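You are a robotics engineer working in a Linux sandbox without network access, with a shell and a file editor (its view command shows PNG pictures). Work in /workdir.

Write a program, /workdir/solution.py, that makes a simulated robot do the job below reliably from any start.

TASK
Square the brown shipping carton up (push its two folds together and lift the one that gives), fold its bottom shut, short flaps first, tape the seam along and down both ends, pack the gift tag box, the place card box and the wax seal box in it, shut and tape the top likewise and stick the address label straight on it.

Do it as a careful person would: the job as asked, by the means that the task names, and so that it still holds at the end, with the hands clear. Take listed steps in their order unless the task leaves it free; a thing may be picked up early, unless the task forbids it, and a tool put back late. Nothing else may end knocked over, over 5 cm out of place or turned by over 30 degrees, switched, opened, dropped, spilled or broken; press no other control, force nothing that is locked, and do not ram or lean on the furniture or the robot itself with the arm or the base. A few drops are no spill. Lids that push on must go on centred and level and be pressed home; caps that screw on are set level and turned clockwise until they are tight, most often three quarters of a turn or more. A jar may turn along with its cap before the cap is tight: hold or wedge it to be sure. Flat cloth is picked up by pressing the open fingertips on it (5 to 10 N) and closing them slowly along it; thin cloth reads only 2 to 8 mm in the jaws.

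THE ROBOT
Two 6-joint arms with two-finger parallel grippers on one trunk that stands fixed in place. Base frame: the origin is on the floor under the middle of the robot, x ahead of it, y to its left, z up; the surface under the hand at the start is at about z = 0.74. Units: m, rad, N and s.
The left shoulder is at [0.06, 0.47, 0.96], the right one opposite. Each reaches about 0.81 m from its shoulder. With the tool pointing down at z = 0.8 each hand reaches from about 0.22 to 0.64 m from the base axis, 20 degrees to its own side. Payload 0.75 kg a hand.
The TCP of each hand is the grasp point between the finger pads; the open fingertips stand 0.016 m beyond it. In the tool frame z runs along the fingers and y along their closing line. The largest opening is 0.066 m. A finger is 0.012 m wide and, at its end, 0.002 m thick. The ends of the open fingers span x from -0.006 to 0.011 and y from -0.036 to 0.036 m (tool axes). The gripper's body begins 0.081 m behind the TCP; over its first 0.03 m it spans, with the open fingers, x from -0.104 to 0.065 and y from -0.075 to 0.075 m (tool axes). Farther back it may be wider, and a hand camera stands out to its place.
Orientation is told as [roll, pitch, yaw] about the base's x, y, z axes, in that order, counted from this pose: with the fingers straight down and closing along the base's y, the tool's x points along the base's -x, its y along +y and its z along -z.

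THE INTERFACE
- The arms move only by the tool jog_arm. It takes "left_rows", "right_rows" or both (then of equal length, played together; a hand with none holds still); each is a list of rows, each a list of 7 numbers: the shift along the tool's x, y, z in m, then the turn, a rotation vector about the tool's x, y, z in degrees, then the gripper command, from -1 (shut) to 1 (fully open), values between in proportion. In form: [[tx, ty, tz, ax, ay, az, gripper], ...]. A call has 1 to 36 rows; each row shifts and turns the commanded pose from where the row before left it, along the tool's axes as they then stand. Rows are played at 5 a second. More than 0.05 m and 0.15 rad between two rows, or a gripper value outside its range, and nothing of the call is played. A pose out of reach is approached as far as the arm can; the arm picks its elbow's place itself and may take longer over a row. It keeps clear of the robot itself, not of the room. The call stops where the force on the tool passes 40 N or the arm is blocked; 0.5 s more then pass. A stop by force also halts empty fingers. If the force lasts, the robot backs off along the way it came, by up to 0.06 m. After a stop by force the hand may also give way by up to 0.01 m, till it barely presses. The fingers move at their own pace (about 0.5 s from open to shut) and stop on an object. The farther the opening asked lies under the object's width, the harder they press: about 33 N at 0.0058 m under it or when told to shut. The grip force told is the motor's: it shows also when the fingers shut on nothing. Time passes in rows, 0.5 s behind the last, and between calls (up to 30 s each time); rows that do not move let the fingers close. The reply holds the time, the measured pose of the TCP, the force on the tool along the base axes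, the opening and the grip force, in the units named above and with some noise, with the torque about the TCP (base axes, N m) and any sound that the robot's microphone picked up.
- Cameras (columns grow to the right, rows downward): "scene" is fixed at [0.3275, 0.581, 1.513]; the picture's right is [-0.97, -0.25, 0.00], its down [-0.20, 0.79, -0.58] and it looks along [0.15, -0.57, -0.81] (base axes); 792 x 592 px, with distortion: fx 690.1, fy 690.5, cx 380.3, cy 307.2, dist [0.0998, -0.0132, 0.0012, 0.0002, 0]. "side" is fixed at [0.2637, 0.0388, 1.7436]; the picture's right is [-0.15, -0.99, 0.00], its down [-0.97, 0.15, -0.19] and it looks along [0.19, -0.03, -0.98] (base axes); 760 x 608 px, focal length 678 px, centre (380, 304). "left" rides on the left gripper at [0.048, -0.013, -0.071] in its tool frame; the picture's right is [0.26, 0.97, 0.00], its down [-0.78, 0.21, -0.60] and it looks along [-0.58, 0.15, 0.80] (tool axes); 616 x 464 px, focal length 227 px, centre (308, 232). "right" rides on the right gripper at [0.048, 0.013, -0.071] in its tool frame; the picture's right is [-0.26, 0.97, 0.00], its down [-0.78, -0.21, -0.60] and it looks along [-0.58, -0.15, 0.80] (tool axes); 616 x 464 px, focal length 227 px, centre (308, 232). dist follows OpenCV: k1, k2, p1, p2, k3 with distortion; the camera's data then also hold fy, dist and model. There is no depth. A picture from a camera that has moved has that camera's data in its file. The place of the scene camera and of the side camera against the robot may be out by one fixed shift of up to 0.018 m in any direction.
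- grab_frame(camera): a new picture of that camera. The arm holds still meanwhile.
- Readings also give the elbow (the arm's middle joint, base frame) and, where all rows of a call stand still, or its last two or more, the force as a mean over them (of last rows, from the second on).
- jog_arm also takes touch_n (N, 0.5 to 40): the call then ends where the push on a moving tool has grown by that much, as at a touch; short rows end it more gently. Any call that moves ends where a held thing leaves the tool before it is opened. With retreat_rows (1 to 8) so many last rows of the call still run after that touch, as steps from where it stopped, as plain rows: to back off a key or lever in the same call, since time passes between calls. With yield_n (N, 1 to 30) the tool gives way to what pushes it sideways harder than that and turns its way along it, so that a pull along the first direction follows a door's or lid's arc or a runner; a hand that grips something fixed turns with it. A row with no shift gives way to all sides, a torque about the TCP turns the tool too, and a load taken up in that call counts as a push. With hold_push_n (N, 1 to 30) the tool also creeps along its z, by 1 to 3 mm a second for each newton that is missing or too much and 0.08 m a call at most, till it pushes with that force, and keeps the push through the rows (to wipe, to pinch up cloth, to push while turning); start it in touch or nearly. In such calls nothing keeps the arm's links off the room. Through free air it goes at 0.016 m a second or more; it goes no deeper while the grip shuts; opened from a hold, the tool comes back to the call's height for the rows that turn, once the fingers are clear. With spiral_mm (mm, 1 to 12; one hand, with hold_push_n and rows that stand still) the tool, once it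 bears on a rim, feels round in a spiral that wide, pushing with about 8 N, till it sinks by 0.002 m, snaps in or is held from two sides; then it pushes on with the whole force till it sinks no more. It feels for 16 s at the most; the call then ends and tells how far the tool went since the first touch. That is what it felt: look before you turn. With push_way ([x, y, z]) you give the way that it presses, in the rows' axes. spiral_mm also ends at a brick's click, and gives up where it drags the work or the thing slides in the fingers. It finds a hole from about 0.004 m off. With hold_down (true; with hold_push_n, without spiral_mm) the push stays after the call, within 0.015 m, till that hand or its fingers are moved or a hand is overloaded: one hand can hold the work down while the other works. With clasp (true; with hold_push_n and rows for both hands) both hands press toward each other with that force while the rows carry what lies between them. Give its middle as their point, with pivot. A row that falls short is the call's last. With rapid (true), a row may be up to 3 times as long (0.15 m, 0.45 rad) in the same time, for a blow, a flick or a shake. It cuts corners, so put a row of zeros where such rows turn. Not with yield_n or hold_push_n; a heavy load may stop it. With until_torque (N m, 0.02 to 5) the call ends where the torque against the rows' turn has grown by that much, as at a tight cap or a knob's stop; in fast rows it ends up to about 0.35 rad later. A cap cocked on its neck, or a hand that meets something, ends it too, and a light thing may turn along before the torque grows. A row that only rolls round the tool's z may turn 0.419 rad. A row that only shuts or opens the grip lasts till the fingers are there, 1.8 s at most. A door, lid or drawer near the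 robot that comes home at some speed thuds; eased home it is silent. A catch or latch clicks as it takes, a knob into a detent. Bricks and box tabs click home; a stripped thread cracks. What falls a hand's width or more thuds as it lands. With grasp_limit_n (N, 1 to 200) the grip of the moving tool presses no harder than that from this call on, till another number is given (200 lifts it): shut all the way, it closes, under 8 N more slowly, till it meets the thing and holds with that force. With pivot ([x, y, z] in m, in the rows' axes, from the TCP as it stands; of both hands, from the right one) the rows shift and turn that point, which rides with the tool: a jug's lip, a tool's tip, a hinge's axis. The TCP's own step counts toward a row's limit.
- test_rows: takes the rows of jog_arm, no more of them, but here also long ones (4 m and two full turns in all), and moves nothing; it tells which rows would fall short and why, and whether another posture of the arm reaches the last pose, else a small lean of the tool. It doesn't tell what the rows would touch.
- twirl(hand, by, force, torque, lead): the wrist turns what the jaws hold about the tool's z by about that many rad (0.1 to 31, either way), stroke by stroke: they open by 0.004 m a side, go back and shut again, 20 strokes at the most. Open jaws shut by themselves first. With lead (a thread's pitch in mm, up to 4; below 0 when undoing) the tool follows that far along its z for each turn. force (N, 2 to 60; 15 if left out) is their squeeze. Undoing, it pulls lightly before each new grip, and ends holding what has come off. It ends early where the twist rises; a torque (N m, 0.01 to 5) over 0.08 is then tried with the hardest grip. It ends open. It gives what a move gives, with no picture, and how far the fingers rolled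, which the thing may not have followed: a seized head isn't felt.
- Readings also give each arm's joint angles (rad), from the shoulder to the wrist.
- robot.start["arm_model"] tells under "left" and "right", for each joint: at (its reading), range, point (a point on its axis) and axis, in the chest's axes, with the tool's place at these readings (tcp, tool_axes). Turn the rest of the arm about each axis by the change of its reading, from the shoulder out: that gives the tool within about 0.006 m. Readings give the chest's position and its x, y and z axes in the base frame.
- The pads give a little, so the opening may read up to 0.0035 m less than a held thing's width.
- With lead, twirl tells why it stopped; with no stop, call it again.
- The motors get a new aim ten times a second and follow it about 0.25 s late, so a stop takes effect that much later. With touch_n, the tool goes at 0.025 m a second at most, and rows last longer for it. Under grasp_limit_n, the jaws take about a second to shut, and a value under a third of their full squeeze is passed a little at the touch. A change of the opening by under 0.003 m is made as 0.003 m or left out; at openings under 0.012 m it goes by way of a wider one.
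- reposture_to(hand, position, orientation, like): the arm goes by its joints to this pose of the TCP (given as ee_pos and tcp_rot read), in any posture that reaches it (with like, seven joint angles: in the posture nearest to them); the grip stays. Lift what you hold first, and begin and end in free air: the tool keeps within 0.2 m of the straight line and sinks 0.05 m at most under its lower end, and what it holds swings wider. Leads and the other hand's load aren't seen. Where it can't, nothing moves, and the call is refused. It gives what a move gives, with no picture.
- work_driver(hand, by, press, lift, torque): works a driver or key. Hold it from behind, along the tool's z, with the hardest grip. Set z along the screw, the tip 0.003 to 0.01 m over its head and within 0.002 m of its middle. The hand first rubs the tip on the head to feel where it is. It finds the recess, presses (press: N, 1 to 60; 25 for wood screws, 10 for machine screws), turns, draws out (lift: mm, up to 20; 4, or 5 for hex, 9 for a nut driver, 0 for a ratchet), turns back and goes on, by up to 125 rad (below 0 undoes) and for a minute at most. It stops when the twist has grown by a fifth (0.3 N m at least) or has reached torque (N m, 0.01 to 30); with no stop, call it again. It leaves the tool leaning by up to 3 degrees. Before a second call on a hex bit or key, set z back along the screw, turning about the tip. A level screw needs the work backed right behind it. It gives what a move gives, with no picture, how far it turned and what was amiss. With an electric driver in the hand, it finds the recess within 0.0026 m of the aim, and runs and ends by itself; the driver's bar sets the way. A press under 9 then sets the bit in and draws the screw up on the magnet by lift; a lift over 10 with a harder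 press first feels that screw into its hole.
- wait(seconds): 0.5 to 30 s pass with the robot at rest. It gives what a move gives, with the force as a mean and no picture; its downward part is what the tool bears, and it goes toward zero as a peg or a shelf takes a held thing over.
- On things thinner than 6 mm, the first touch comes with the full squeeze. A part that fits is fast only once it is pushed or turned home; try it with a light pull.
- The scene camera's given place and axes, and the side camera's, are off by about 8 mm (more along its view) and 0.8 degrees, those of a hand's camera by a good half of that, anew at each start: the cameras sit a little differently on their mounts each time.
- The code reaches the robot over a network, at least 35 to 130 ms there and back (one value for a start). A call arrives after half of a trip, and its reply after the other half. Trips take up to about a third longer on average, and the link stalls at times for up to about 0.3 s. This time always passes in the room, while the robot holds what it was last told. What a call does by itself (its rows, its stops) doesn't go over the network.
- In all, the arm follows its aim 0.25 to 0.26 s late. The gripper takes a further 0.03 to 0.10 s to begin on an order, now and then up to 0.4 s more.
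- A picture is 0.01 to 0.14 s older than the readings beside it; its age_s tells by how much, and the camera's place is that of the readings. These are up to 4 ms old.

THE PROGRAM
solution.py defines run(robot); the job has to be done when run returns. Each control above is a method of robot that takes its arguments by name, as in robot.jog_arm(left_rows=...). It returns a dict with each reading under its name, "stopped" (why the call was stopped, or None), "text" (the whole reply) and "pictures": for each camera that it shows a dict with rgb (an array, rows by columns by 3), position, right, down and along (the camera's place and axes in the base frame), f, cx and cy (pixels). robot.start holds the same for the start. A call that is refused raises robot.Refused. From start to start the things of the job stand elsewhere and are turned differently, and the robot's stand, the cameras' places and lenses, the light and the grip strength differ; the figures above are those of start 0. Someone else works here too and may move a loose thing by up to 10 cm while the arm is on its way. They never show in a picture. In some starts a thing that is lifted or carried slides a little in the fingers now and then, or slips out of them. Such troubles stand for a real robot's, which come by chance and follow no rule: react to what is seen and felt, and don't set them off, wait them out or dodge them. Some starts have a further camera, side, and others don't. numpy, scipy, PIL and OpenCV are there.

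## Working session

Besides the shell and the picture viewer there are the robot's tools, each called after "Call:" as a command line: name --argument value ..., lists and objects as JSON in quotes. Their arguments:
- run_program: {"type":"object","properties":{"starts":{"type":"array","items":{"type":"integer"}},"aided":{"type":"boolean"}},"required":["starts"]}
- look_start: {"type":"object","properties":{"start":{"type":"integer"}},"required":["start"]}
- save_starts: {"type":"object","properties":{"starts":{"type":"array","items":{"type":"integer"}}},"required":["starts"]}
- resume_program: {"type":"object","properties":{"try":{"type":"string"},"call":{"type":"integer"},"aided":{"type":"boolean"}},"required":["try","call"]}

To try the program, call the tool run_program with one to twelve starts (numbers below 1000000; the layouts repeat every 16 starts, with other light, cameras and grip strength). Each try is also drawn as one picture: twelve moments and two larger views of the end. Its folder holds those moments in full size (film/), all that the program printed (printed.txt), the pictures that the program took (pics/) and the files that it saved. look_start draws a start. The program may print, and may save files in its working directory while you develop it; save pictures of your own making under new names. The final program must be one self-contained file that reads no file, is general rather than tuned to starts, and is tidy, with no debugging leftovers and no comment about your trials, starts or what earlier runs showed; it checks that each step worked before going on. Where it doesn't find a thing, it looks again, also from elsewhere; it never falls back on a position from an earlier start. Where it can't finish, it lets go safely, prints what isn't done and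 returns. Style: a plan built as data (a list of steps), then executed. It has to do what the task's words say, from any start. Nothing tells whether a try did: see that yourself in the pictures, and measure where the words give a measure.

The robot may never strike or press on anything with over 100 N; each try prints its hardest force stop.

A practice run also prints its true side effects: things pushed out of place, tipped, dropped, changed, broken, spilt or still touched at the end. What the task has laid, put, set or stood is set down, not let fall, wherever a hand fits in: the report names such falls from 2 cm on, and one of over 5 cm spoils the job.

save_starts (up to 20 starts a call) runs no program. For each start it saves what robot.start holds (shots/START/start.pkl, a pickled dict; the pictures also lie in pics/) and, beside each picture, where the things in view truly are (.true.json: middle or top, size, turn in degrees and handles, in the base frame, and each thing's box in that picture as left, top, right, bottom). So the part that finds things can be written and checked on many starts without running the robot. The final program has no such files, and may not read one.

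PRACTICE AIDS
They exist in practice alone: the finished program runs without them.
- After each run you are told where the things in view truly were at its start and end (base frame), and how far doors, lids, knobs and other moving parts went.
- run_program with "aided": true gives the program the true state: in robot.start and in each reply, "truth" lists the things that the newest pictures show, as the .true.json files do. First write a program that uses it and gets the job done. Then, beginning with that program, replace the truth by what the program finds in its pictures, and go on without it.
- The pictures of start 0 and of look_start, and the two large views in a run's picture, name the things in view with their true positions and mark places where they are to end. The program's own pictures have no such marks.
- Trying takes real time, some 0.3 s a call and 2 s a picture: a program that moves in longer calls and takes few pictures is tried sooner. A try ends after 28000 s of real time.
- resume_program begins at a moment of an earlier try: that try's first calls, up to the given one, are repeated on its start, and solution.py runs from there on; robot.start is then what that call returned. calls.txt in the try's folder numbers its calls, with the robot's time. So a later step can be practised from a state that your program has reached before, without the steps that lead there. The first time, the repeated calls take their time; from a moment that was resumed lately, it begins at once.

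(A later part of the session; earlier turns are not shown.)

```bash
cd /workdir; cat src/a_geo.py src/c_rig.py
```

```text
from contextlib import suppress
from itertools import product

import cv2
import numpy as np
from scipy.ndimage import map_coordinates
from scipy.optimize import least_squares
from scipy.spatial.transform import Rotation

# ---------------------------------------------------------------- geometry

EX, EY, EZ = np.eye(3)
TABLE = 0.74
rad, deg = np.radians, np.degrees
norm = np.linalg.norm


class Trouble(Exception):
    """A step did not come off."""


def vec(*a):
    return np.array(a, float)


def unit(v):
    v = np.asarray(v, float)
    return v / norm(v)


def rot(v):
    """Rotation matrix of a rotation vector."""
    t = norm(v)
    if t < 1e-12:
        return np.eye(3)
    x, y, z = np.asarray(v) / t
    k = np.array([[0, -z, y], [z, 0, -x], [-y, x, 0]])
    return np.eye(3) + np.sin(t) * k + (1 - np.cos(t)) * k @ k


def rotvec(R):
    return Rotation.from_matrix(R).as_rotvec()


def wrap(a, period=2 * np.pi):
    return (a + period / 2) % period - period / 2


def heading(a):
    return vec(np.cos(a), np.sin(a), 0)


def aim(z, x):
    """Axes whose z is as given and whose x lies as near as it can to the given one."""
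    z = unit(z)
    x = unit(x - z * (z @ np.asarray(x, float)))
    return np.column_stack([x, np.cross(z, x), z])


class Pose:
    """A place and axes; pose @ pose chains them, pose(points) maps points outward. The pose of a hand may also tell
    with what force the hand is to push there."""
    push = np.zeros(3)

    def __init__(self, p=(0, 0, 0), R=np.eye(3)):
        self.p, self.R = np.array(p, float), np.array(R, float)

    def __matmul__(self, other):
        return Pose(self.p + self.R @ other.p, self.R @ other.R)

    def __call__(self, points):
        return np.asarray(points, float) @ self.R.T + self.p

    def __add__(self, shift):
        return Pose(self.p + shift, self.R)

    def inv(self):
        return Pose(-self.R.T @ self.p, self.R.T)

    def pushing(self, force):
        pose = Pose(self.p, self.R)
        pose.push = np.array(force, float)
        return pose

    def toward(self, other, t):
        pose = Pose(self.p + t * (other.p - self.p), self.R @ rot(t * rotvec(self.R.T @ other.R)))
        return pose.pushing(self.push + t * (other.push - self.push))

    def gap(self, other):
        return norm(other.p - self.p), norm(rotvec(self.R.T @ other.R))


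# ---------------------------------------------------------------- the arms' kinematics

SIDE = {"left": 1, "right": -1}
Q_LOW = vec(-3.054, -1.815, 0.035, -3.054, -1.832, -3.054)
Q_HIGH = vec(3.054, 1.221, 3.106, 3.054, 2.199, 3.054)
UPPER, CRANK, FORE, HAND = np.hypot(0.3, 0.06), np.arctan2(0.06, 0.3), 0.3, 0.2
DOWN = np.diag([-1.0, 1.0, -1.0])
FLANGE = np.array([[0, 0, 1], [0, 1, 0], [-1, 0, 0.0]])
TIP = vec(0.004, 0, 0.016)


def shoulder(hand):
    return vec(0.06, 0.47 * SIDE[hand], 0.96)


def chain(hand, q):
    """Points on the six joint axes, the axes and the pose of the TCP."""
    s, base = SIDE[hand], shoulder(hand)
    R1 = rot(-s * q[0] * EZ)
    elbow = base + R1 @ rot(q[1] * EY) @ vec(0.06, 0, 0.3)
    R3 = R1 @ rot((q[1] + q[2] - np.pi / 2) * EY)
    wrist = elbow + FORE * R3[:, 0]
    R4 = R3 @ rot(-s * q[3] * EX)
    R6 = R4 @ rot(q[4] * EY) @ rot(-s * q[5] * EX)
    axes = [-s * EZ, R1[:, 1], R1[:, 1], -s * R3[:, 0], R4[:, 1], -s * R6[:, 0]]
    points = [base, base, elbow, wrist, wrist, wrist]
    return np.array(points), np.array(axes), Pose(wrist + HAND * R6[:, 0], R6 @ FLANGE)


def forward(hand, q):
    return chain(hand, q)[2]


def solutions(hand, p, R):
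    """The two elbow-up sets of joint angles for places and axes of the TCP; the arm is stretched for those out of reach."""
    s, w = SIDE[hand], p - HAND * R[..., 2] - shoulder(hand)
    bend = np.arccos(np.clip(((w * w).sum(-1) - UPPER ** 2 - FORE ** 2) / (2 * UPPER * FORE), -1, 1))
    turn = np.arctan2(w[..., 1], w[..., 0])
    upper = np.arctan2(np.hypot(w[..., 0], w[..., 1]), w[..., 2]) - np.arctan2(FORE * np.sin(bend), UPPER + FORE * np.cos(bend))
    out, up = np.sin(upper + bend), np.cos(upper + bend)
    x, y, z = np.moveaxis(R @ FLANGE.T, (-2, -1), (0, 1))
    radial, across = x * np.cos(turn) + y * np.sin(turn), y * np.cos(turn) - x * np.sin(turn)
    along, over = radial * out + z * up, z * out - radial * up
    return np.array([np.stack([-s * turn, upper - CRANK, bend + CRANK, -s * np.arctan2(k * across[0], -k * over[0]),
                               k * np.arccos(np.clip(along[0], -1, 1)), -s * np.arctan2(k * along[1], k * along[2])], -1) for k in (1, -1)])


def inverse(hand, pose, near):
    """The joint angles for a pose, the nearest to `near` first; limits are not checked."""
    return sorted(solutions(hand, pose.p, pose.R), key=lambda q: np.abs(q - near)[3:].sum())


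# ---------------------------------------------------------------- moving the arms

LAG = rad(vec(0.1, 0.8, 0.48, 0.25, 0.27, 0.2))         # how far friction keeps each joint behind its command
DROOP = rad(vec(0, 0.21, 0.3, 1.6, 1.6, 1.6))           # how far each joint sinks for 1 N m of the arm's own weight
GIVE = rad(vec(0.76, 0.18, 0.16, 0.85, 0.16, 3.0))      # how far each joint gives to 1 N m from outside
STRETCHED = vec(-9, -9, CRANK + 0.1, -9, -9, -9)
ERROR_SPREAD = np.r_[rad(vec(0.8, 0.5, 0.5, 3, 2, 3)), 0.012, 0.012, 0.002, [0.0035] * 3, [rad(0.5)] * 3]


def read_pose(reply, hand):
    return Pose(reply[hand + "_ee_pos"], Rotation.from_euler("xyz", reply[hand + "_tcp_rot"]).as_matrix() @ DOWN)


def grip_for(opening):
    return float(np.clip((opening - 0.002) / 0.032 - 1, -1, 1))


def tips_at(point, R):
    """The pose of the TCP that puts the middle of the fingertips at a point."""
    return Pose(point - R @ TIP, R)


class Arm:
    """One arm: how its true pose differs from its readings, and what to command to reach a true pose."""

    def __init__(self, hand, start):
        self.hand, self.side = hand, SIDE[hand]
        self.error = np.zeros(15)                       # joint offsets, shift of the base, shift and turn of the camera
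        self.sightings = []
        self.command = read_pose(start, hand)
        self.mount = self.command.inv() @ camera_pose(start["pictures"][hand])
        self.read(start)
        self.aim = self.q.copy()                        # the joint readings that the last row was meant to give
        self.trend, self.bias, self.adrift = np.zeros(6), np.zeros(6), False
        self.grip, self.push, self.point = 1.0, np.zeros(3), TIP
        self.carried, self.hold, self.grasp, self.pinching = None, Pose(), None, False
        self.held, self.load = [], (0.0, np.zeros(3))   # the blocks of what it carries; their mass and its place

    def read(self, reply):
        rough = np.delete(reply[self.hand + "_joint angles"], 2)
        self.q = inverse(self.hand, read_pose(reply, self.hand), rough)[0]
        self.opening = reply[self.hand + "_finger_gap"]
        self.force = vec(*reply[self.hand + "_wrist_force"])

    def true(self, q, error=None):
        error = self.error if error is None else error
        return forward(self.hand, q + error[:6]) + error[6:9]

    def eye(self, error=None):
        error = self.error if error is None else error
        return Pose(self.mount.p + error[9:12], rot(error[12:]) @ self.mount.R)

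    @property
    def pose(self):
        return self.true(self.q)

    @property
    def goal(self):
        return self.true(self.aim).pushing(self.push)

    @property
    def miss(self):
        return self.pose(self.point) - self.goal(self.point)

    def postures(self, pose, near, margin=0.06):
        """The joint readings that give a true pose, the nearest to `near` first."""
        found = [q - self.error[:6] for q in inverse(self.hand, pose + -self.error[6:9], near + self.error[:6])]
        return [q for q in found if (q > Q_LOW + margin).all() and (q < Q_HIGH - margin).all() and q[2] > CRANK + 0.15]

    def trace(self, path, q):
        """The joint readings along a path of true poses from q on, or None where the arm can't follow it."""
        track = [q]
        for pose in path:
            found = self.postures(pose, track[-1])
            if not found or np.abs(found[0] - track[-1]).max() > 1.5:
                return None
            track.append(found[0])
        return track[1:]

    def bend(self, path, point, slack):
        """Smooth joint readings, clear of the joints' ends, that keep a point of the hand on a path of poses and let the
        hand's axes give way where they must; slack is the matrix of how far they may turn. Returns them and the worst
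        turn, as a multiple of the slack."""
        count, weight, best = len(path), np.linalg.inv(slack), (None, np.inf)
        low, high = np.maximum(Q_LOW + 0.2, STRETCHED + 0.48), Q_HIGH - 0.2
        smooth = np.kron(np.diff(np.eye(count), axis=0), np.eye(6)) / 0.35
        for q in inverse(self.hand, path[count // 2], self.aim):
            track = np.tile(q, (count, 1))
            for _ in range(30):
                outside = np.clip(track, low, high) - track
                normal = smooth.T @ smooth + np.diag(1e3 * (outside != 0).ravel() + 1.0)
                pull, misses = 1e3 * outside.ravel() - smooth.T @ smooth @ track.ravel(), []
                for k, pose in enumerate(path):
                    points, axes, tcp = chain(self.hand, track[k] + self.error[:6])
                    rates = np.vstack([np.cross(axes, tcp(point) - points).T / 0.001, weight @ axes.T])
                    misses.append(np.r_[(pose(point) - tcp(point) - self.error[6:9]) / 0.001, weight @ rotvec(pose.R @ tcp.R.T)])
                    normal[6 * k:6 * k + 6, 6 * k:6 * k + 6] += rates.T @ rates
                    pull[6 * k:6 * k + 6] += rates.T @ misses[-1]
                step = np.linalg.solve(normal, pull).reshape(count, 6)
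                track = track + step / np.maximum(1, np.abs(step).max(1, keepdims=True) / 0.25)
                if np.abs(step).max() < 0.004:
                    break
            best = min(best, (track, np.abs(misses).max()), key=lambda b: b[1])
        return best

    def ease(self, q):
        """How far, in rad, the arm is from its joints' ends, from full stretch and from a straight wrist."""
        ends = np.minimum(q - Q_LOW, Q_HIGH - q).min(-1)
        return np.min([ends, 0.6 * (q[..., 2] - CRANK - 0.1), np.abs(q[..., 4]), np.abs(q[..., 4] + self.error[4])], 0)

    def sag(self, q):
        """How far the joints give under the arm's own weight, the load and the push that is asked for."""
        points, axes, tcp = chain(self.hand, q)

        def torque(at, force, joints=6):
            return (np.cross(at - points, force) * axes).sum(1) * (np.arange(6) < joints)

        weight = -9.81 * EZ
        own = torque(points[2], 0.7 * weight, 2) + torque(points[3], 0.5 * weight, 3) + torque(tcp((-0.015, 0, -0.12)), 0.3 * weight)
        return DROOP * own + GIVE * (torque(tcp(self.load[1]), self.load[0] * weight) - torque(tcp(self.point), self.push)) + self.bias

    def ask(self, q):
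        """What to command for the joints to come to rest at q."""
        self.trend = np.clip(self.trend + (q - self.aim) / rad(0.12), -1, 1)
        return np.clip(q - self.sag(q) + LAG * self.trend, np.maximum(Q_LOW + 0.01, STRETCHED), Q_HIGH - 0.01)

    def row(self, q, push):
        self.push = push
        command = forward(self.hand, self.ask(q))
        step = self.command.inv() @ command
        shift, turn = step.p, rotvec(step.R)
        shift, turn = shift * min(1, 0.0495 / (norm(shift) + 1e-12)), turn * min(1, 0.149 / (norm(turn) + 1e-12))
        self.command, self.aim = self.command @ Pose(shift, rot(turn)), q
        return [float(x) for x in (*shift, *deg(turn), self.grip)]

    def calibrate(self, q, pose, information):
        """Takes in one sighting of the camera's true pose at the joint readings q."""
        floor = np.diag([0.0005 ** 2] * 3 + [0.002 ** 2] * 3)
        weight = np.linalg.cholesky(np.linalg.inv(np.linalg.inv(information) + floor)).T
        self.sightings.append((q, pose, weight))

        def misses(x):
            out = []
            for q, seen, weight in self.sightings:
                eye = self.true(q, x * ERROR_SPREAD) @ self.eye(x * ERROR_SPREAD)
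                out.append(weight @ np.r_[seen.p - eye.p, rotvec(seen.R @ eye.R.T)])
            return np.concatenate(out)

        fit = least_squares(lambda x: np.r_[misses(x), x], self.error / ERROR_SPREAD, loss="soft_l1", f_scale=2.0)
        self.error = fit.x * ERROR_SPREAD
        return np.abs(misses(fit.x)).max()


class Rig:
    """Both arms and all cameras, in the frame in which the mat lies where it was first seen."""

    def __init__(self, robot):
        self.robot, self.reply = robot, robot.start
        self.arms = {hand: Arm(hand, robot.start) for hand in SIDE}
        self.left, self.right = self.arms["left"], self.arms["right"]
        self.fixed = {name: camera_pose(p) for name, p in robot.start["pictures"].items() if name not in SIDE}
        self.white = {name: vec(5.45, 0, 0.02) for name in robot.start["pictures"]}
        self.mat = None

    def call(self, control, **arguments):
        self.reply = getattr(self.robot, control)(**arguments)
        for arm in self.arms.values():
            arm.read(self.reply)
        return self.reply

    def look(self, name):
        picture = self.robot.grab_frame(camera=name)["pictures"][name]
        if name in self.fixed:
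            return View(name, picture, self.fixed[name], self.white[name])
        arm = self.arms[name]
        q = inverse(name, camera_pose(picture) @ arm.mount.inv(), arm.q)[0]
        view = View(name, picture, arm.true(q) @ arm.eye(), self.white[name])
        view.q = q
        return view

    def play(self, tracks, **options):
        """Plays tracks ({arm: [(q, push), ...]}) together, a row for each entry."""
        count = max(len(track) for track in tracks.values())
        for first in range(0, count, 36):
            rows = {arm.hand + "_rows": [arm.row(*track[min(k, len(track) - 1)]) for k in range(first, min(count, first + 36))]
                    for arm, track in tracks.items()}
            reply = self.call("jog_arm", **rows, **options)
            if reply["stopped"] or "out of reach" in reply["text"]:
                for arm in tracks:
                    arm.aim, arm.push, arm.adrift = arm.q.copy(), np.zeros(3), True
                    arm.command = forward(arm.hand, arm.q if reply["stopped"] else arm.ask(arm.q))
                raise Trouble("a move was cut short: " + (reply["stopped"] or "out of reach"))

    def glide(self, tracks, speed=np.inf, **options):
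        """Plays tracks together, with more rows between their entries where one would be too long or too fast."""
        fine = {arm: [] for arm in tracks}
        for k in range(max(len(track) for track in tracks.values())):
            ends = {arm: (fine[arm][-1] if k else (arm.aim, arm.push), track[min(k, len(track) - 1)]) for arm, track in tracks.items()}
            parts = max(max(joint_rows(arm, a[0], b[0], speed), int(np.ceil(norm(b[1] - a[1]) / 5))) for arm, (a, b) in ends.items())
            for arm, (a, b) in ends.items():
                fine[arm] += [(a[0] + (b[0] - a[0]) * t, a[1] + (b[1] - a[1]) * t) for t in np.arange(1, parts + 1) / parts]
        self.play(fine, **options)

    def move(self, goals, speed=0.2, **options):
        """Straight lines through one or more true poses ({arm: pose or [pose, ...]}), the hands keeping pace."""
        goals = {arm: [arm.goal] + (goal if isinstance(goal, list) else [goal]) for arm, goal in goals.items()}
        paths = {arm: [] for arm in goals}
        for k in range(1, max(len(goal) for goal in goals.values())):
            ends = {arm: (goal[min(k - 1, len(goal) - 1)], goal[min(k, len(goal) - 1)]) for arm, goal in goals.items()}
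            parts = max(1, *(int(np.ceil(max(d, a / 4) * 5 / speed - 1e-6)) for d, a in (p.gap(q) for p, q in ends.values())))
            for arm, (a, b) in ends.items():
                paths[arm] += [a.toward(b, (j + 1) / parts) for j in range(parts)]
        tracks = {arm: arm.trace(path, arm.aim) for arm, path in paths.items()}
        if None in tracks.values():
            raise Trouble("a hand can't follow its path")
        self.glide({arm: list(zip(tracks[arm], (pose.push for pose in paths[arm]))) for arm in paths}, **options)

    def swing(self, routes):
        """Goes by the joints through free air ({arm: [q, ...]})."""
        self.glide({arm: [(q, np.zeros(3)) for q in route] for arm, route in routes.items()})

    def sync(self, arm, q):
        """Goes by the joints to q, and leaves the commanded pose known exactly."""
        arm.push = np.zeros(3)
        command = forward(arm.hand, arm.ask(q))
        try:
            self.call("reposture_to", hand=arm.hand, position=command.p.tolist(), like=np.insert(q, 2, 0).tolist(),
                      orientation=Rotation.from_matrix(command.R @ DOWN).as_euler("xyz").tolist())
            arm.command, arm.aim, arm.adrift = command, q, False
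        except self.robot.Refused:
            self.swing({arm: [q]})

    def stay(self, arms, rows=1, **options):
        self.play({arm: [(arm.aim, arm.push)] * rows for arm in arms}, **options)

    def settle(self, *arms):
        """In free air: learns by how much the joints have missed their aim, and makes up for it."""
        for arm in arms:
            miss = arm.q - arm.aim
            arm.bias += miss * np.where(miss * arm.trend < 0, 1.0, 0.7)
            arm.trend = np.where(np.abs(miss) > rad(0.15), -np.sign(miss), arm.trend)
        self.stay(arms)

    def grip(self, arm, opening, rows=3, **options):
        arm.grip = grip_for(opening)
        self.stay([arm], rows, **options)


def joint_rows(arm, a, b, speed):
    """How many rows a straight move of the joints takes."""
    poses = [forward(arm.hand, a + (b - a) * t) for t in np.linspace(0, 1, 5 if np.abs(b - a).max() > 0.3 else 2)]
    rate = max(max(d / 0.044, turn / 0.135) for d, turn in (p.gap(q) for p, q in zip(poses, poses[1:]))) * (len(poses) - 1)
    pace = max(norm(poses[-1](arm.point) - poses[0](arm.point)), poses[0].gap(poses[-1])[1] / 4) * 5 / speed
    return max(1, int(np.ceil(max(rate, pace, np.abs(b - a).max() / 0.25))))


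# ---------------------------------------------------------------- calibration

# camera's place from the mat's middle (y to the hand's own side), height over the table, and the wrist's roll
SIGHTINGS = [(-0.13, 0.22, 0.36, 0.6), (-0.04, 0.14, 0.27, 2.3), (-0.17, 0.05, 0.27, 1.2), (-0.2, 0.15, 0.24, -0.8),
             (-0.02, 0.25, 0.30, -1.9), (-0.12, 0.1, 0.33, -0.2), (-0.1, 0.2, 0.3, 1.7)]


def parked(arm):
    return vec(0.25, -0.45, 1.75, 0, 1.75, 0.25)


def gaze(arm, eye, target, roll):
    """Joint readings that put the hand's camera at `eye`, looking at `target`, with the wrist rolled about so."""
    poses = [Pose(eye, aim(target - eye, heading(a))) @ arm.eye().inv() for a in np.arange(0, 2 * np.pi, 0.2)]
    found = [q for pose in poses for q in arm.postures(pose, arm.aim, 0.15) if q[2] > 0.55 and q[4] > 0.25 and abs(q[3]) < 1.4]
    return min(found, key=lambda q: abs(q[5] - roll), default=None)


def calibrate(rig):
    for arm in rig.arms.values():
        rig.sync(arm, parked(arm))
    views = [rig.look(name) for name in rig.fixed]
    rig.mat = find_mat(views)
    if rig.mat is None:
        raise Trouble("the mat is not to be seen")
    for view in views:
        if align_to_mat(view, rig.mat, 0.012, 0.015, (25, 12, 6, 3, 2)) is not None:
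            rig.fixed[view.name] = view.pose
        rig.white[view.name] = table_white(view, rig.mat)
    for arm in rig.arms.values():
        for x, y, z, roll in SIGHTINGS:
            q = gaze(arm, rig.mat + vec(x, y * arm.side, z), rig.mat + vec(-0.02, 0.03 * arm.side, 0), roll)
            if q is None:
                continue
            rig.sync(arm, q)
            view = rig.look(arm.hand)
            information = align_to_mat(view, rig.mat, 0.02, 0.06, (45, 25, 12, 6, 3, 2))
            if information is not None and view.grid_marks > 50:
                rig.white[arm.hand] = table_white(view, rig.mat)
                worst = arm.calibrate(view.q, view.pose, information)
                if len(arm.sightings) >= 5 and worst < 4:
                    break
        rig.sync(arm, parked(arm))
        if len(arm.sightings) < 3:
            raise Trouble(f"the {arm.hand} hand's camera can't be set against the mat")
```

```bash
cd /workdir; cat src/e_shapes.py src/f_cell.py src/g_site.py
```

```text
# ---------------------------------------------------------------- the shapes of the arms

def hand_blocks(opening):
    fingers = [span(x, sorted((k * opening / 2, k * (opening / 2 + thick))), z) for k in (-1, 1) for x, thick, z in (
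        ((-0.002, 0.009), 0.003, (0.008, 0.016)), ((-0.007, 0.014), 0.009, (-0.006, 0.008)),
        ((-0.015, 0.021), 0.017, (-0.026, -0.006)), ((-0.027, 0.033), 0.028, (-0.07, -0.026)))]
    return fingers + [span((-0.03, 0.045), (-0.075, 0.075), (-0.1, -0.07)), span((0.035, 0.062), (-0.025, 0.025), (-0.09, -0.068)),
                      span((-0.105, -0.03), (-0.022, 0.022), (-0.14, -0.095)), span((-0.035, 0.035), (-0.04, 0.04), (-0.225, -0.1))]


def hand_points():
    """Points on the outside of the hand. The fingers taper, so only the rear corners of their blocks count."""
    solids = corners(hand_blocks(0.02))
    return np.vstack([TIP] + [solid[::2] for solid in solids[:8]] + solids[8:] + [(a[::2] + a[1::2]) / 2 for a in solids[8:]])


def arm_blocks(arm, q):
    """The hand with what it holds, the forearm and the upper arm at these joint readings."""
    points, axes, tcp = chain(arm.hand, q + arm.error[:6])
    links = [(Pose((a + b) / 2, aim(b - a, axes[1])), vec(0.032, 0.03, norm(b - a) / 2)) for a, b in (points[2:4], points[1:3])]
    return placed(Pose(arm.error[6:9]), placed(tcp, hand_blocks(0.034 + 0.032 * arm.grip) + arm.held) + links)


def clearance(some, others):
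    """A lower bound on the distance between two lists of blocks; below 0 where they overlap."""
    (pa, Ra, ha), (pb, Rb, hb) = ((np.array([p.p for p, _ in blocks]), np.array([p.R.T for p, _ in blocks]),
                                   np.array([half for _, half in blocks])) for blocks in (some, others))
    Ra, Rb = np.broadcast_arrays(Ra[:, None], Rb[None])
    crossed = np.cross(Ra[:, :, :, None], Rb[:, :, None]).reshape(*Ra.shape[:2], 9, 3)
    length = norm(crossed, axis=-1, keepdims=True)
    axes = np.concatenate([Ra, Rb, np.where(length > 1e-3, crossed / (length + 1e-12), EZ)], 2)
    reach = ((np.abs(axes @ Ra.swapaxes(2, 3)) * ha[:, None, None]).sum(-1)
             + (np.abs(axes @ Rb.swapaxes(2, 3)) * hb[None, :, None]).sum(-1))
    return (np.abs((axes * (pb[None] - pa[:, None])[:, :, None]).sum(-1)) - reach).max(-1).min()
# ---------------------------------------------------------------- getting about

SEEN, SURE = 0.42, 0.68                                 # shares of an outline that show a thing, and that leave no doubt


def slant(toward, degrees):
    """The direction that leans so far from straight down."""
    return np.asarray(toward) * np.sin(rad(degrees)) - EZ * np.cos(rad(degrees))


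def outward(arm, point):
    """The level direction from an arm's shoulder to a point."""
    return unit((point - shoulder(arm.hand)) * (1, 1, 0))


def pressing(point, normal, R, finger=0.0):
    """The pose in which the shut fingertips, or the one so far along y, just touch a face at that point."""
    return tips_at(point + normal * (np.abs(normal @ R)[:2] @ (0.005, 0.0015 if finger else 0.003)) - finger * R[:, 1], R)


def backed(pose, by):
    """The pose drawn back along the fingers."""
    return pose + -by * pose.R[:, 2]


def eased(path):
    """The poses without their pushes."""
    return [pose.pushing(np.zeros(3)) for pose in path]


def joint_route(start, end, first, last):
    """A route of the joints on which the arm is raised so far at first and at last. Rows can't take the wrist through its
    straight pose, so the middle leg is a hop over that, or else has no length."""
    a, b = start - first * np.eye(6)[1], end - last * np.eye(6)[1]
    crossing = a[4] * b[4] < 0
    middle, hop = a + (a[4] / (a[4] - b[4]) if crossing else 0.5) * (b - a), 0.15 * crossing * np.sign(a[4]) * np.eye(6)[4]
    return [start, a, middle + hop, middle - hop, b, end]


class Way:
    """Of several paths of poses for an arm, the one that it follows with the most ease, and its posture at the start."""

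    def __init__(self, arm, paths, obstacles=(), enough=0.3):
        self.arm, self.path, self.q, self.ease, self.choice = arm, None, None, -np.inf, None
        for k, path in enumerate(paths):
            for q in arm.postures(path[0], arm.aim):
                track = arm.trace(path, q)
                if track is None:
                    continue
                ease = min(enough, *arm.ease(np.array(track))) - 0.003 * np.abs(q - arm.aim).sum() - 0.04 * k / len(paths)
                if obstacles and ease > self.ease:
                    ease += 20 * min(0, *(clearance(arm_blocks(arm, q), obstacles) - 0.008 for q in track))
                if ease > self.ease:
                    self.path, self.q, self.ease, self.choice = path, q, ease, k


class Cell(Rig):
    """The rig, and what is known of the things on the table."""

    def __init__(self, robot):
        super().__init__(robot)
        self.things, self.doubted = {}, set()

    @property
    def carton(self):
        return self.things["carton"]

    @property
    def edge(self):
        """Where the table begins, a little before the mat."""
        return self.mat[0] - 0.235

    @property
    def table(self):
        return [span((self.edge - 0.02, 1), (-1, 1), (0.5, TABLE))]

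    def obstacles(self, *but):
        """The blocks of the robot's body, the leaflet behind the mat and the things that lie about, but for those named."""
        x, y, _ = self.mat
        but += (self.left.carried, self.right.carried)
        body = placed(Pose((self.left.error[6:9] + self.right.error[6:9]) / 2), [span((-0.2, 0.18), (-0.6, 0.6), (0.5, 0.83))])
        blocks = body + [span((x + 0.245, x + 0.5), (y - 0.25, y + 0.25), (0.7, 1.0))]
        return blocks + [block for name, thing in self.things.items() if name not in but for block in thing.blocks()]

    def travel(self, goals):
        """Goes through free air to joint readings ({arm: q}), with the arms raised on the way as far as is needed."""
        fixed = self.obstacles() + self.table

        def room(qs):
            left, right = (arm_blocks(arm, qs.get(arm, arm.aim)) for arm in (self.left, self.right))
            moving = (left if self.left in goals else []) + (right if self.right in goals else [])
            return min(clearance(moving, fixed), clearance(left, right))

        def least_room(routes):
            return min(room({arm: route[k] + (route[k + 1] - route[k]) * t for arm, route in routes.items()})
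                       for k, count in enumerate((3, 6, 1, 6, 3)) for t in (np.arange(count) + 0.5) / count)

        need, tried = min(0.03, room({}), room(goals)) - 0.003, []
        for raised in ((0, 0), (0, 0.2), (0.2, 0), (0.2, 0.2), (0.2, 0.45), (0.45, 0.2), (0.45, 0.45), (0.7, 0.7)):
            routes = {arm: joint_route(arm.aim, q, *raised) for arm, q in goals.items()}
            tried.append((least_room(routes), routes))
            if tried[-1][0] >= need:
                break
        least, routes = max(tried, key=lambda t: t[0])
        if least < min(0, need):
            raise Trouble("there is no clear way for the arms")
        hopping = [arm for arm, route in routes.items() if route[2][4] != route[3][4]]
        if hopping:
            self.swing({arm: route[1:3] for arm, route in routes.items()})
        for arm in hopping:
            self.sync(arm, routes[arm][3])
        self.swing({arm: route[4:] if hopping else [route[1], route[2], route[4], route[5]] for arm, route in routes.items()})

    def begin(self, *ways):
        """Takes the arms to the start of their ways and on to the second pose, where they settle."""
        if any(way.path is None for way in ways):
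            raise Trouble("the work is out of reach")
        self.travel({way.arm: way.q for way in ways})
        self.move({way.arm: way.path[1] for way in ways})
        self.settle(*(way.arm for way in ways))

    def approach(self, name, *ways):
        """Begins the ways to a thing, looks at it once more, and shifts them to where it is now."""
        known = self.things[name]
        self.begin(*ways)
        thing, support = self.spot(self.views(), [known])
        distance, turn = known.level.gap(thing.level)
        if support >= SEEN:
            self.things[name] = thing
        if support < SEEN or distance > 0.015 or turn > 0.15:
            self.move({way.arm: way.path[0] for way in ways})
            raise Trouble(f"the {name} is not where it was")
        for way in ways:
            way.path = [(thing.level @ known.level.inv() @ pose).pushing(pose.push) for pose in way.path]

    def watch(self, middle, spread=0.0, back=0.25):
        """Takes the hands, clear over everything, to where their cameras see a place, or one to either side of it."""
        goals = {}
        for arm in self.arms.values():
            place, foot = middle + arm.side * spread * EY, shoulder(arm.hand) * (1, 1, 0)
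            toward = outward(arm, place)
            out = (place - foot) @ toward - back
            height = TABLE + (0.39 if arm.carried else 0.31)
            pose = tips_at(foot + np.clip(out, 0.24, 0.42) * toward + height * EZ, aim(slant(toward, 24), -toward))
            goals[arm] = arm.postures(pose, vec(0, 0, 0, 0, 1.3, 0))[0] if out < 0.55 else parked(arm)
        self.travel(goals)
        for arm in goals:
            if arm.adrift:
                self.sync(arm, arm.aim)

    def views(self, *names):
        """New pictures, of all cameras if none is named, in which the arms are marked."""
        solids = corners([(pose, half + 0.003) for arm in self.arms.values() for pose, half in arm_blocks(arm, arm.q)])
        views = [self.look(name) for name in names or (*self.fixed, *SIDE)]
        for view in views:
            view.hide(solids)
        return views

    def spot(self, views, guesses, within=0.13):
        """The best fit of a thing in any of the guessed states, where it was or within that distance, and its support."""
        best = max((guess.fitted(views, WIDE) for guess in guesses), key=lambda fit: fit[1])
        if best[1] < SURE:
            x, y = guesses[0].x[:2]
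            places = table_grid(np.arange(max(x - within, self.edge), min(x + within, self.mat[0] + 0.3), 0.02),
                                np.arange(max(y - within, -0.72), min(y + within, 0.72), 0.02), TABLE).reshape(-1, 3)
            best = max(best, find(views, guesses, places), key=lambda fit: fit[1])
        return best

    def locate(self, *guesses, views=None):
        """Finds a thing in one of the guessed states, looking from several places if need be."""
        name, place, best = guesses[0].name, guesses[0].level.p, (None, 0)
        for lookout in [None] * bool(views) + [(place,), (self.mat, 0.0, 0.45), (self.mat, 0.3), (place, 0.0, 0.12)]:
            if lookout:
                self.watch(*lookout)
                views = self.views()
            best = max(best, self.spot(views, guesses, 1.0), key=lambda fit: fit[1])
            if best[1] >= SEEN + 0.1:
                break
        if best[1] < SEEN:
            raise Trouble(f"the {name} is not to be seen")
        self.things[name] = best[0]
        self.doubted.discard(name)
        return best[0]

    def known(self, name, *states):
        """A thing as it was last seen. After any trouble it is looked for anew, also in these other states."""
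        return self.locate(self.things[name], *states) if name in self.doubted else self.things[name]

    def pinch(self, *arms):
        for arm in arms:
            arm.grip, arm.pinching = -1.0, True
        self.stay(arms, 3)

    def release(self, arms, opening):
        for arm in arms:
            arm.grip, arm.pinching = grip_for(opening), False
            self.carry(arm, None)
        self.stay(arms, 3, grasp_limit_n=200)

    def carry(self, arm, name, hold=Pose()):
        """Notes that an arm holds a thing, or nothing; hold is the pose of the TCP in the thing's frame."""
        kind = KINDS.get(name, NOTHING)
        arm.carried, arm.hold, arm.held = name, hold, placed(hold.inv(), kind.blocks)
        arm.load, arm.point = (kind.mass, hold.inv().p), hold.inv()(ROLLER) if kind is GUN else TIP

    def check_hold(self, arm):
        """Looks how the thing that an arm carries lies in its fingers."""
        name, arm.held = arm.carried, []
        thing, support = Thing(name, arm.pose @ arm.hold.inv()).fitted(self.views(), WIDE, [0.006] * 3 + [0.08] * 3)
        self.carry(arm, name, thing.pose.inv() @ arm.pose if support >= SEEN else arm.hold)
        if abs(arm.opening - KINDS[name].width) > 0.008:
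            raise Trouble(f"the {name} is not in the fingers as it should be")

    def recover(self):
        """After trouble: lets the carton go, notes what has been lost, and draws the hands back from the work."""
        self.doubted = set(self.things)
        for arm in self.arms.values():
            if arm.pinching or (arm.carried and arm.opening < KINDS[arm.carried].width - 0.01):
                self.release([arm], 0.03)
            self.carry(arm, arm.carried, arm.hold)
            arm.push = np.zeros(3)
        for arm in sorted(self.arms.values(), key=lambda arm: not arm.carried):
            if self.things and clearance(arm_blocks(arm, arm.q), self.obstacles() + self.table) < 0.02:
                back = backed(arm.pose, 0.04) + 0.005 * EZ
                with suppress(Trouble):
                    self.move({arm: back}, 0.08)
                    self.move({arm: back + (0.07 * EZ - 0.02 * outward(arm, back.p))})


def survey(cell):
    """Finds all the things. The board lies under the boxes, turned as they are."""
    views = cell.views(*cell.fixed)
    cell.watch(cell.mat, 0.25)
    views += cell.views(*SIDE)
    for name in ("tape gun", "label feeder", *BOXES):
        cell.locate(Thing(name).at(np.r_[cell.mat[:2], 0]), views=views)
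    cell.locate(Carton("lying", np.r_[cell.mat[:2], -SQUARE, rad(2)]), views=views)
    boxes = np.array([cell.things[name].x for name in BOXES])
    cell.things["board"] = Thing("board").at(np.r_[boxes[:, :2].mean(0), np.angle(np.exp(4j * boxes[:, 2]).sum()) / 4])
# ---------------------------------------------------------------- where the carton should be

REACH = 0.585                                           # how far from the shoulder a wrist works well
DETOUR = 1.2                                            # what it costs to have the carton moved once more
FIELD_CORNER, FIELD_STEP = vec(0.1, -0.6, TABLE), 0.004


def lack(margin, wanted):
    """A cost that is 0 while a margin is as wide as wanted, and 1 when it is used up."""
    return np.maximum(0, 1 - margin / wanted) ** 2


def room_field(cell):
    """On a grid over the table: how far it is to the nearest thing other than the carton."""
    x, y, z = (low + np.arange(0, size, FIELD_STEP) for low, size in zip(FIELD_CORNER, (0.7, 1.2, 0.12)))
    field = np.inf
    for pose, half in cell.obstacles("carton"):
        beside = (np.abs((table_grid(x, y, TABLE) - pose.p) @ pose.R) - half)[..., :2].max(-1)
        field = np.minimum(field, np.maximum(beside[..., None], z - pose.p[2] - half[2]))
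    return field


def site_costs(cell, carton, sites, hands=(), blocks=()):
    """How badly each site (x, y, yaw) suits some work, which is told for the carton where it is: the carton has to be on
    the table, the hands ([(arm, pose)]) at ease, and all of them and the further blocks clear of the other things."""
    turns = Rotation.from_euler("z", sites[:, 2:] - carton.x[2]).as_matrix()

    def moved(points, which=slice(None)):
        return (np.reshape(points, (-1, 3)) - carton.x[:3] * (1, 1, 0)) @ turns[which].swapaxes(1, 2) + sites[which, None] * (1, 1, 0)

    cost = lack(moved(carton.feet())[..., 0].min(1) - cell.edge, 0.015)
    for arm in {arm for arm, _ in hands}:
        poses = [pose for other, pose in hands if other is arm]
        places, axes = moved([pose.p for pose in poses]) - arm.error[6:9], turns[:, None] @ [pose.R for pose in poses]
        cost += lack(REACH - norm(places - HAND * axes[..., 2] - shoulder(arm.hand), axis=-1).max(1), 0.02)
        cost += lack(arm.ease(solutions(arm.hand, places, axes) - arm.error[:6]).max(0).min(1) - 0.1, 0.12)
    points = np.vstack([surface([*carton.blocks(), *blocks], 0.02), *(pose(hand_points()) for _, pose in hands)])
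    points, room, field = points[points[:, 2] < TABLE + 0.11], np.full(len(sites), -0.03), room_field(cell)
    for some in np.array_split(np.flatnonzero(cost < cost.min() + 5), 20):
        room[some] = map_coordinates(field, (moved(points, some) - FIELD_CORNER).T / FIELD_STEP, order=0, mode="nearest").min(0)
    return cost + lack(room, 0.02)


def best_site(cell, carton, needs, wishes=()):
    """The carton at the best site, and how much better that is than where it is. The needs, and the wishes of later
    work, are functions that give the costs of sites."""
    axes = np.arange(cell.edge + 0.04, 0.6, 0.014), np.arange(-0.2, 0.26, 0.014), rad(np.arange(-105, -54, 5))
    sites = np.vstack([np.stack(np.meshgrid(*axes), -1).reshape(-1, 3), carton.x[:3]])
    costs = 2 * norm(sites[:, :2] - carton.x[:2], axis=1) + 0.5 * np.abs(wrap(sites[:, 2] - carton.x[2]))
    costs += sum(need(cell, carton, sites) for need in needs) + sum(np.minimum(DETOUR, wish(cell, carton, sites)) for wish in wishes)
    return carton.at(sites[costs.argmin()]), costs[-1] - costs.min()


def holding(*hands):
    """The need to keep these holds ((arm, pose)) on the carton."""
    return lambda cell, carton, sites: site_costs(cell, carton, sites, hands)


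def slide(cell, arms, carton, site, lead=0.0, speed=0.05):
    """The hands, as they hold the carton, take it over the table to a site."""
    distance, turn = carton.level.gap(site.level)
    steps = np.linspace(0, 1, int(max(distance / 0.02, turn / 0.1)) + 2)[1:]
    paths = {arm: [carton.level.toward(site.level, t) @ carton.level.inv() @ arm.goal for t in steps] for arm in arms}
    cell.move({arm: [pose.pushing(arm.push + lead * unit(path[-1].p - arm.goal.p)) for pose in path] for arm, path in paths.items()}, speed)
    cell.things["carton"] = site


def flap_holds(cell, carton):
    """For each hand that is to slide the open carton, the poses in which it may pinch a short flap by its free edge."""
    if carton.stance == "lying":
        up = carton.level.R @ vec(np.cos(carton.shear), 0, np.sin(carton.shear))
        point = carton.pose((-LENGTH / 2 - 0.001, 0.026 - HEIGHT / 2 - FLAP, 0.001)) + 0.105 * up
        return {cell.right: [tips_at(point, aim(carton.w * np.cos(rad(lean)) - up * np.sin(rad(lean)), roll * up))
                             for lean in (48, 38, 56) for roll in (-1, 1)]}
    flaps = {arm: carton.hinge(2 + arm.side) @ Pose(R=rot(carton.flaps[2 + arm.side] * EY)) for arm in (cell.left, cell.right)}
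    return {arm: [tips_at(flap((FLAP - 0.022) * EZ), aim(carton.w * np.sin(rad(lean)) - flap.R[:, 2] * np.cos(rad(lean)), roll * carton.w))
                  for lean, roll in ((20, -1), (20, 1), (32, -1), (5, -1), (-12, -1))] for arm, flap in flaps.items()}


def bring(cell, need, *wishes):
    """If the open carton is badly placed for some work, takes it by its short flaps and slides it to a better site."""
    carton = cell.carton
    if need(cell, carton, carton.x[None, :3])[0] < 0.6 * DETOUR:
        return carton
    holds = flap_holds(cell, carton)
    site, gain = best_site(cell, carton, [need, holding(*((arm, poses[0]) for arm, poses in holds.items()))], wishes)
    if gain < 0.6 * DETOUR:
        return carton
    ways, shift, arms = [], site.level @ carton.level.inv(), list(holds)
    for arm, poses in holds.items():
        arm.grip = grip_for(0.03)
        paths = [[backed(hold, 0.06) + 0.04 * EZ, backed(hold, 0.06), hold, shift @ hold, backed(shift @ hold, 0.05)] for hold in poses]
        ways.append(Way(arm, paths, cell.obstacles("carton") + cell.table))
    cell.approach("carton", *ways)
    cell.move({way.arm: way.path[2] for way in ways}, 0.06)
    cell.pinch(*arms)
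    slide(cell, arms, cell.carton, site, 1.5)
    cell.move({arm: eased([arm.goal]) for arm in arms})
    cell.release(arms, 0.025)
    cell.move({arm: backed(arm.goal, 0.06) for arm in arms}, 0.1)
    return cell.locate(cell.carton)
```

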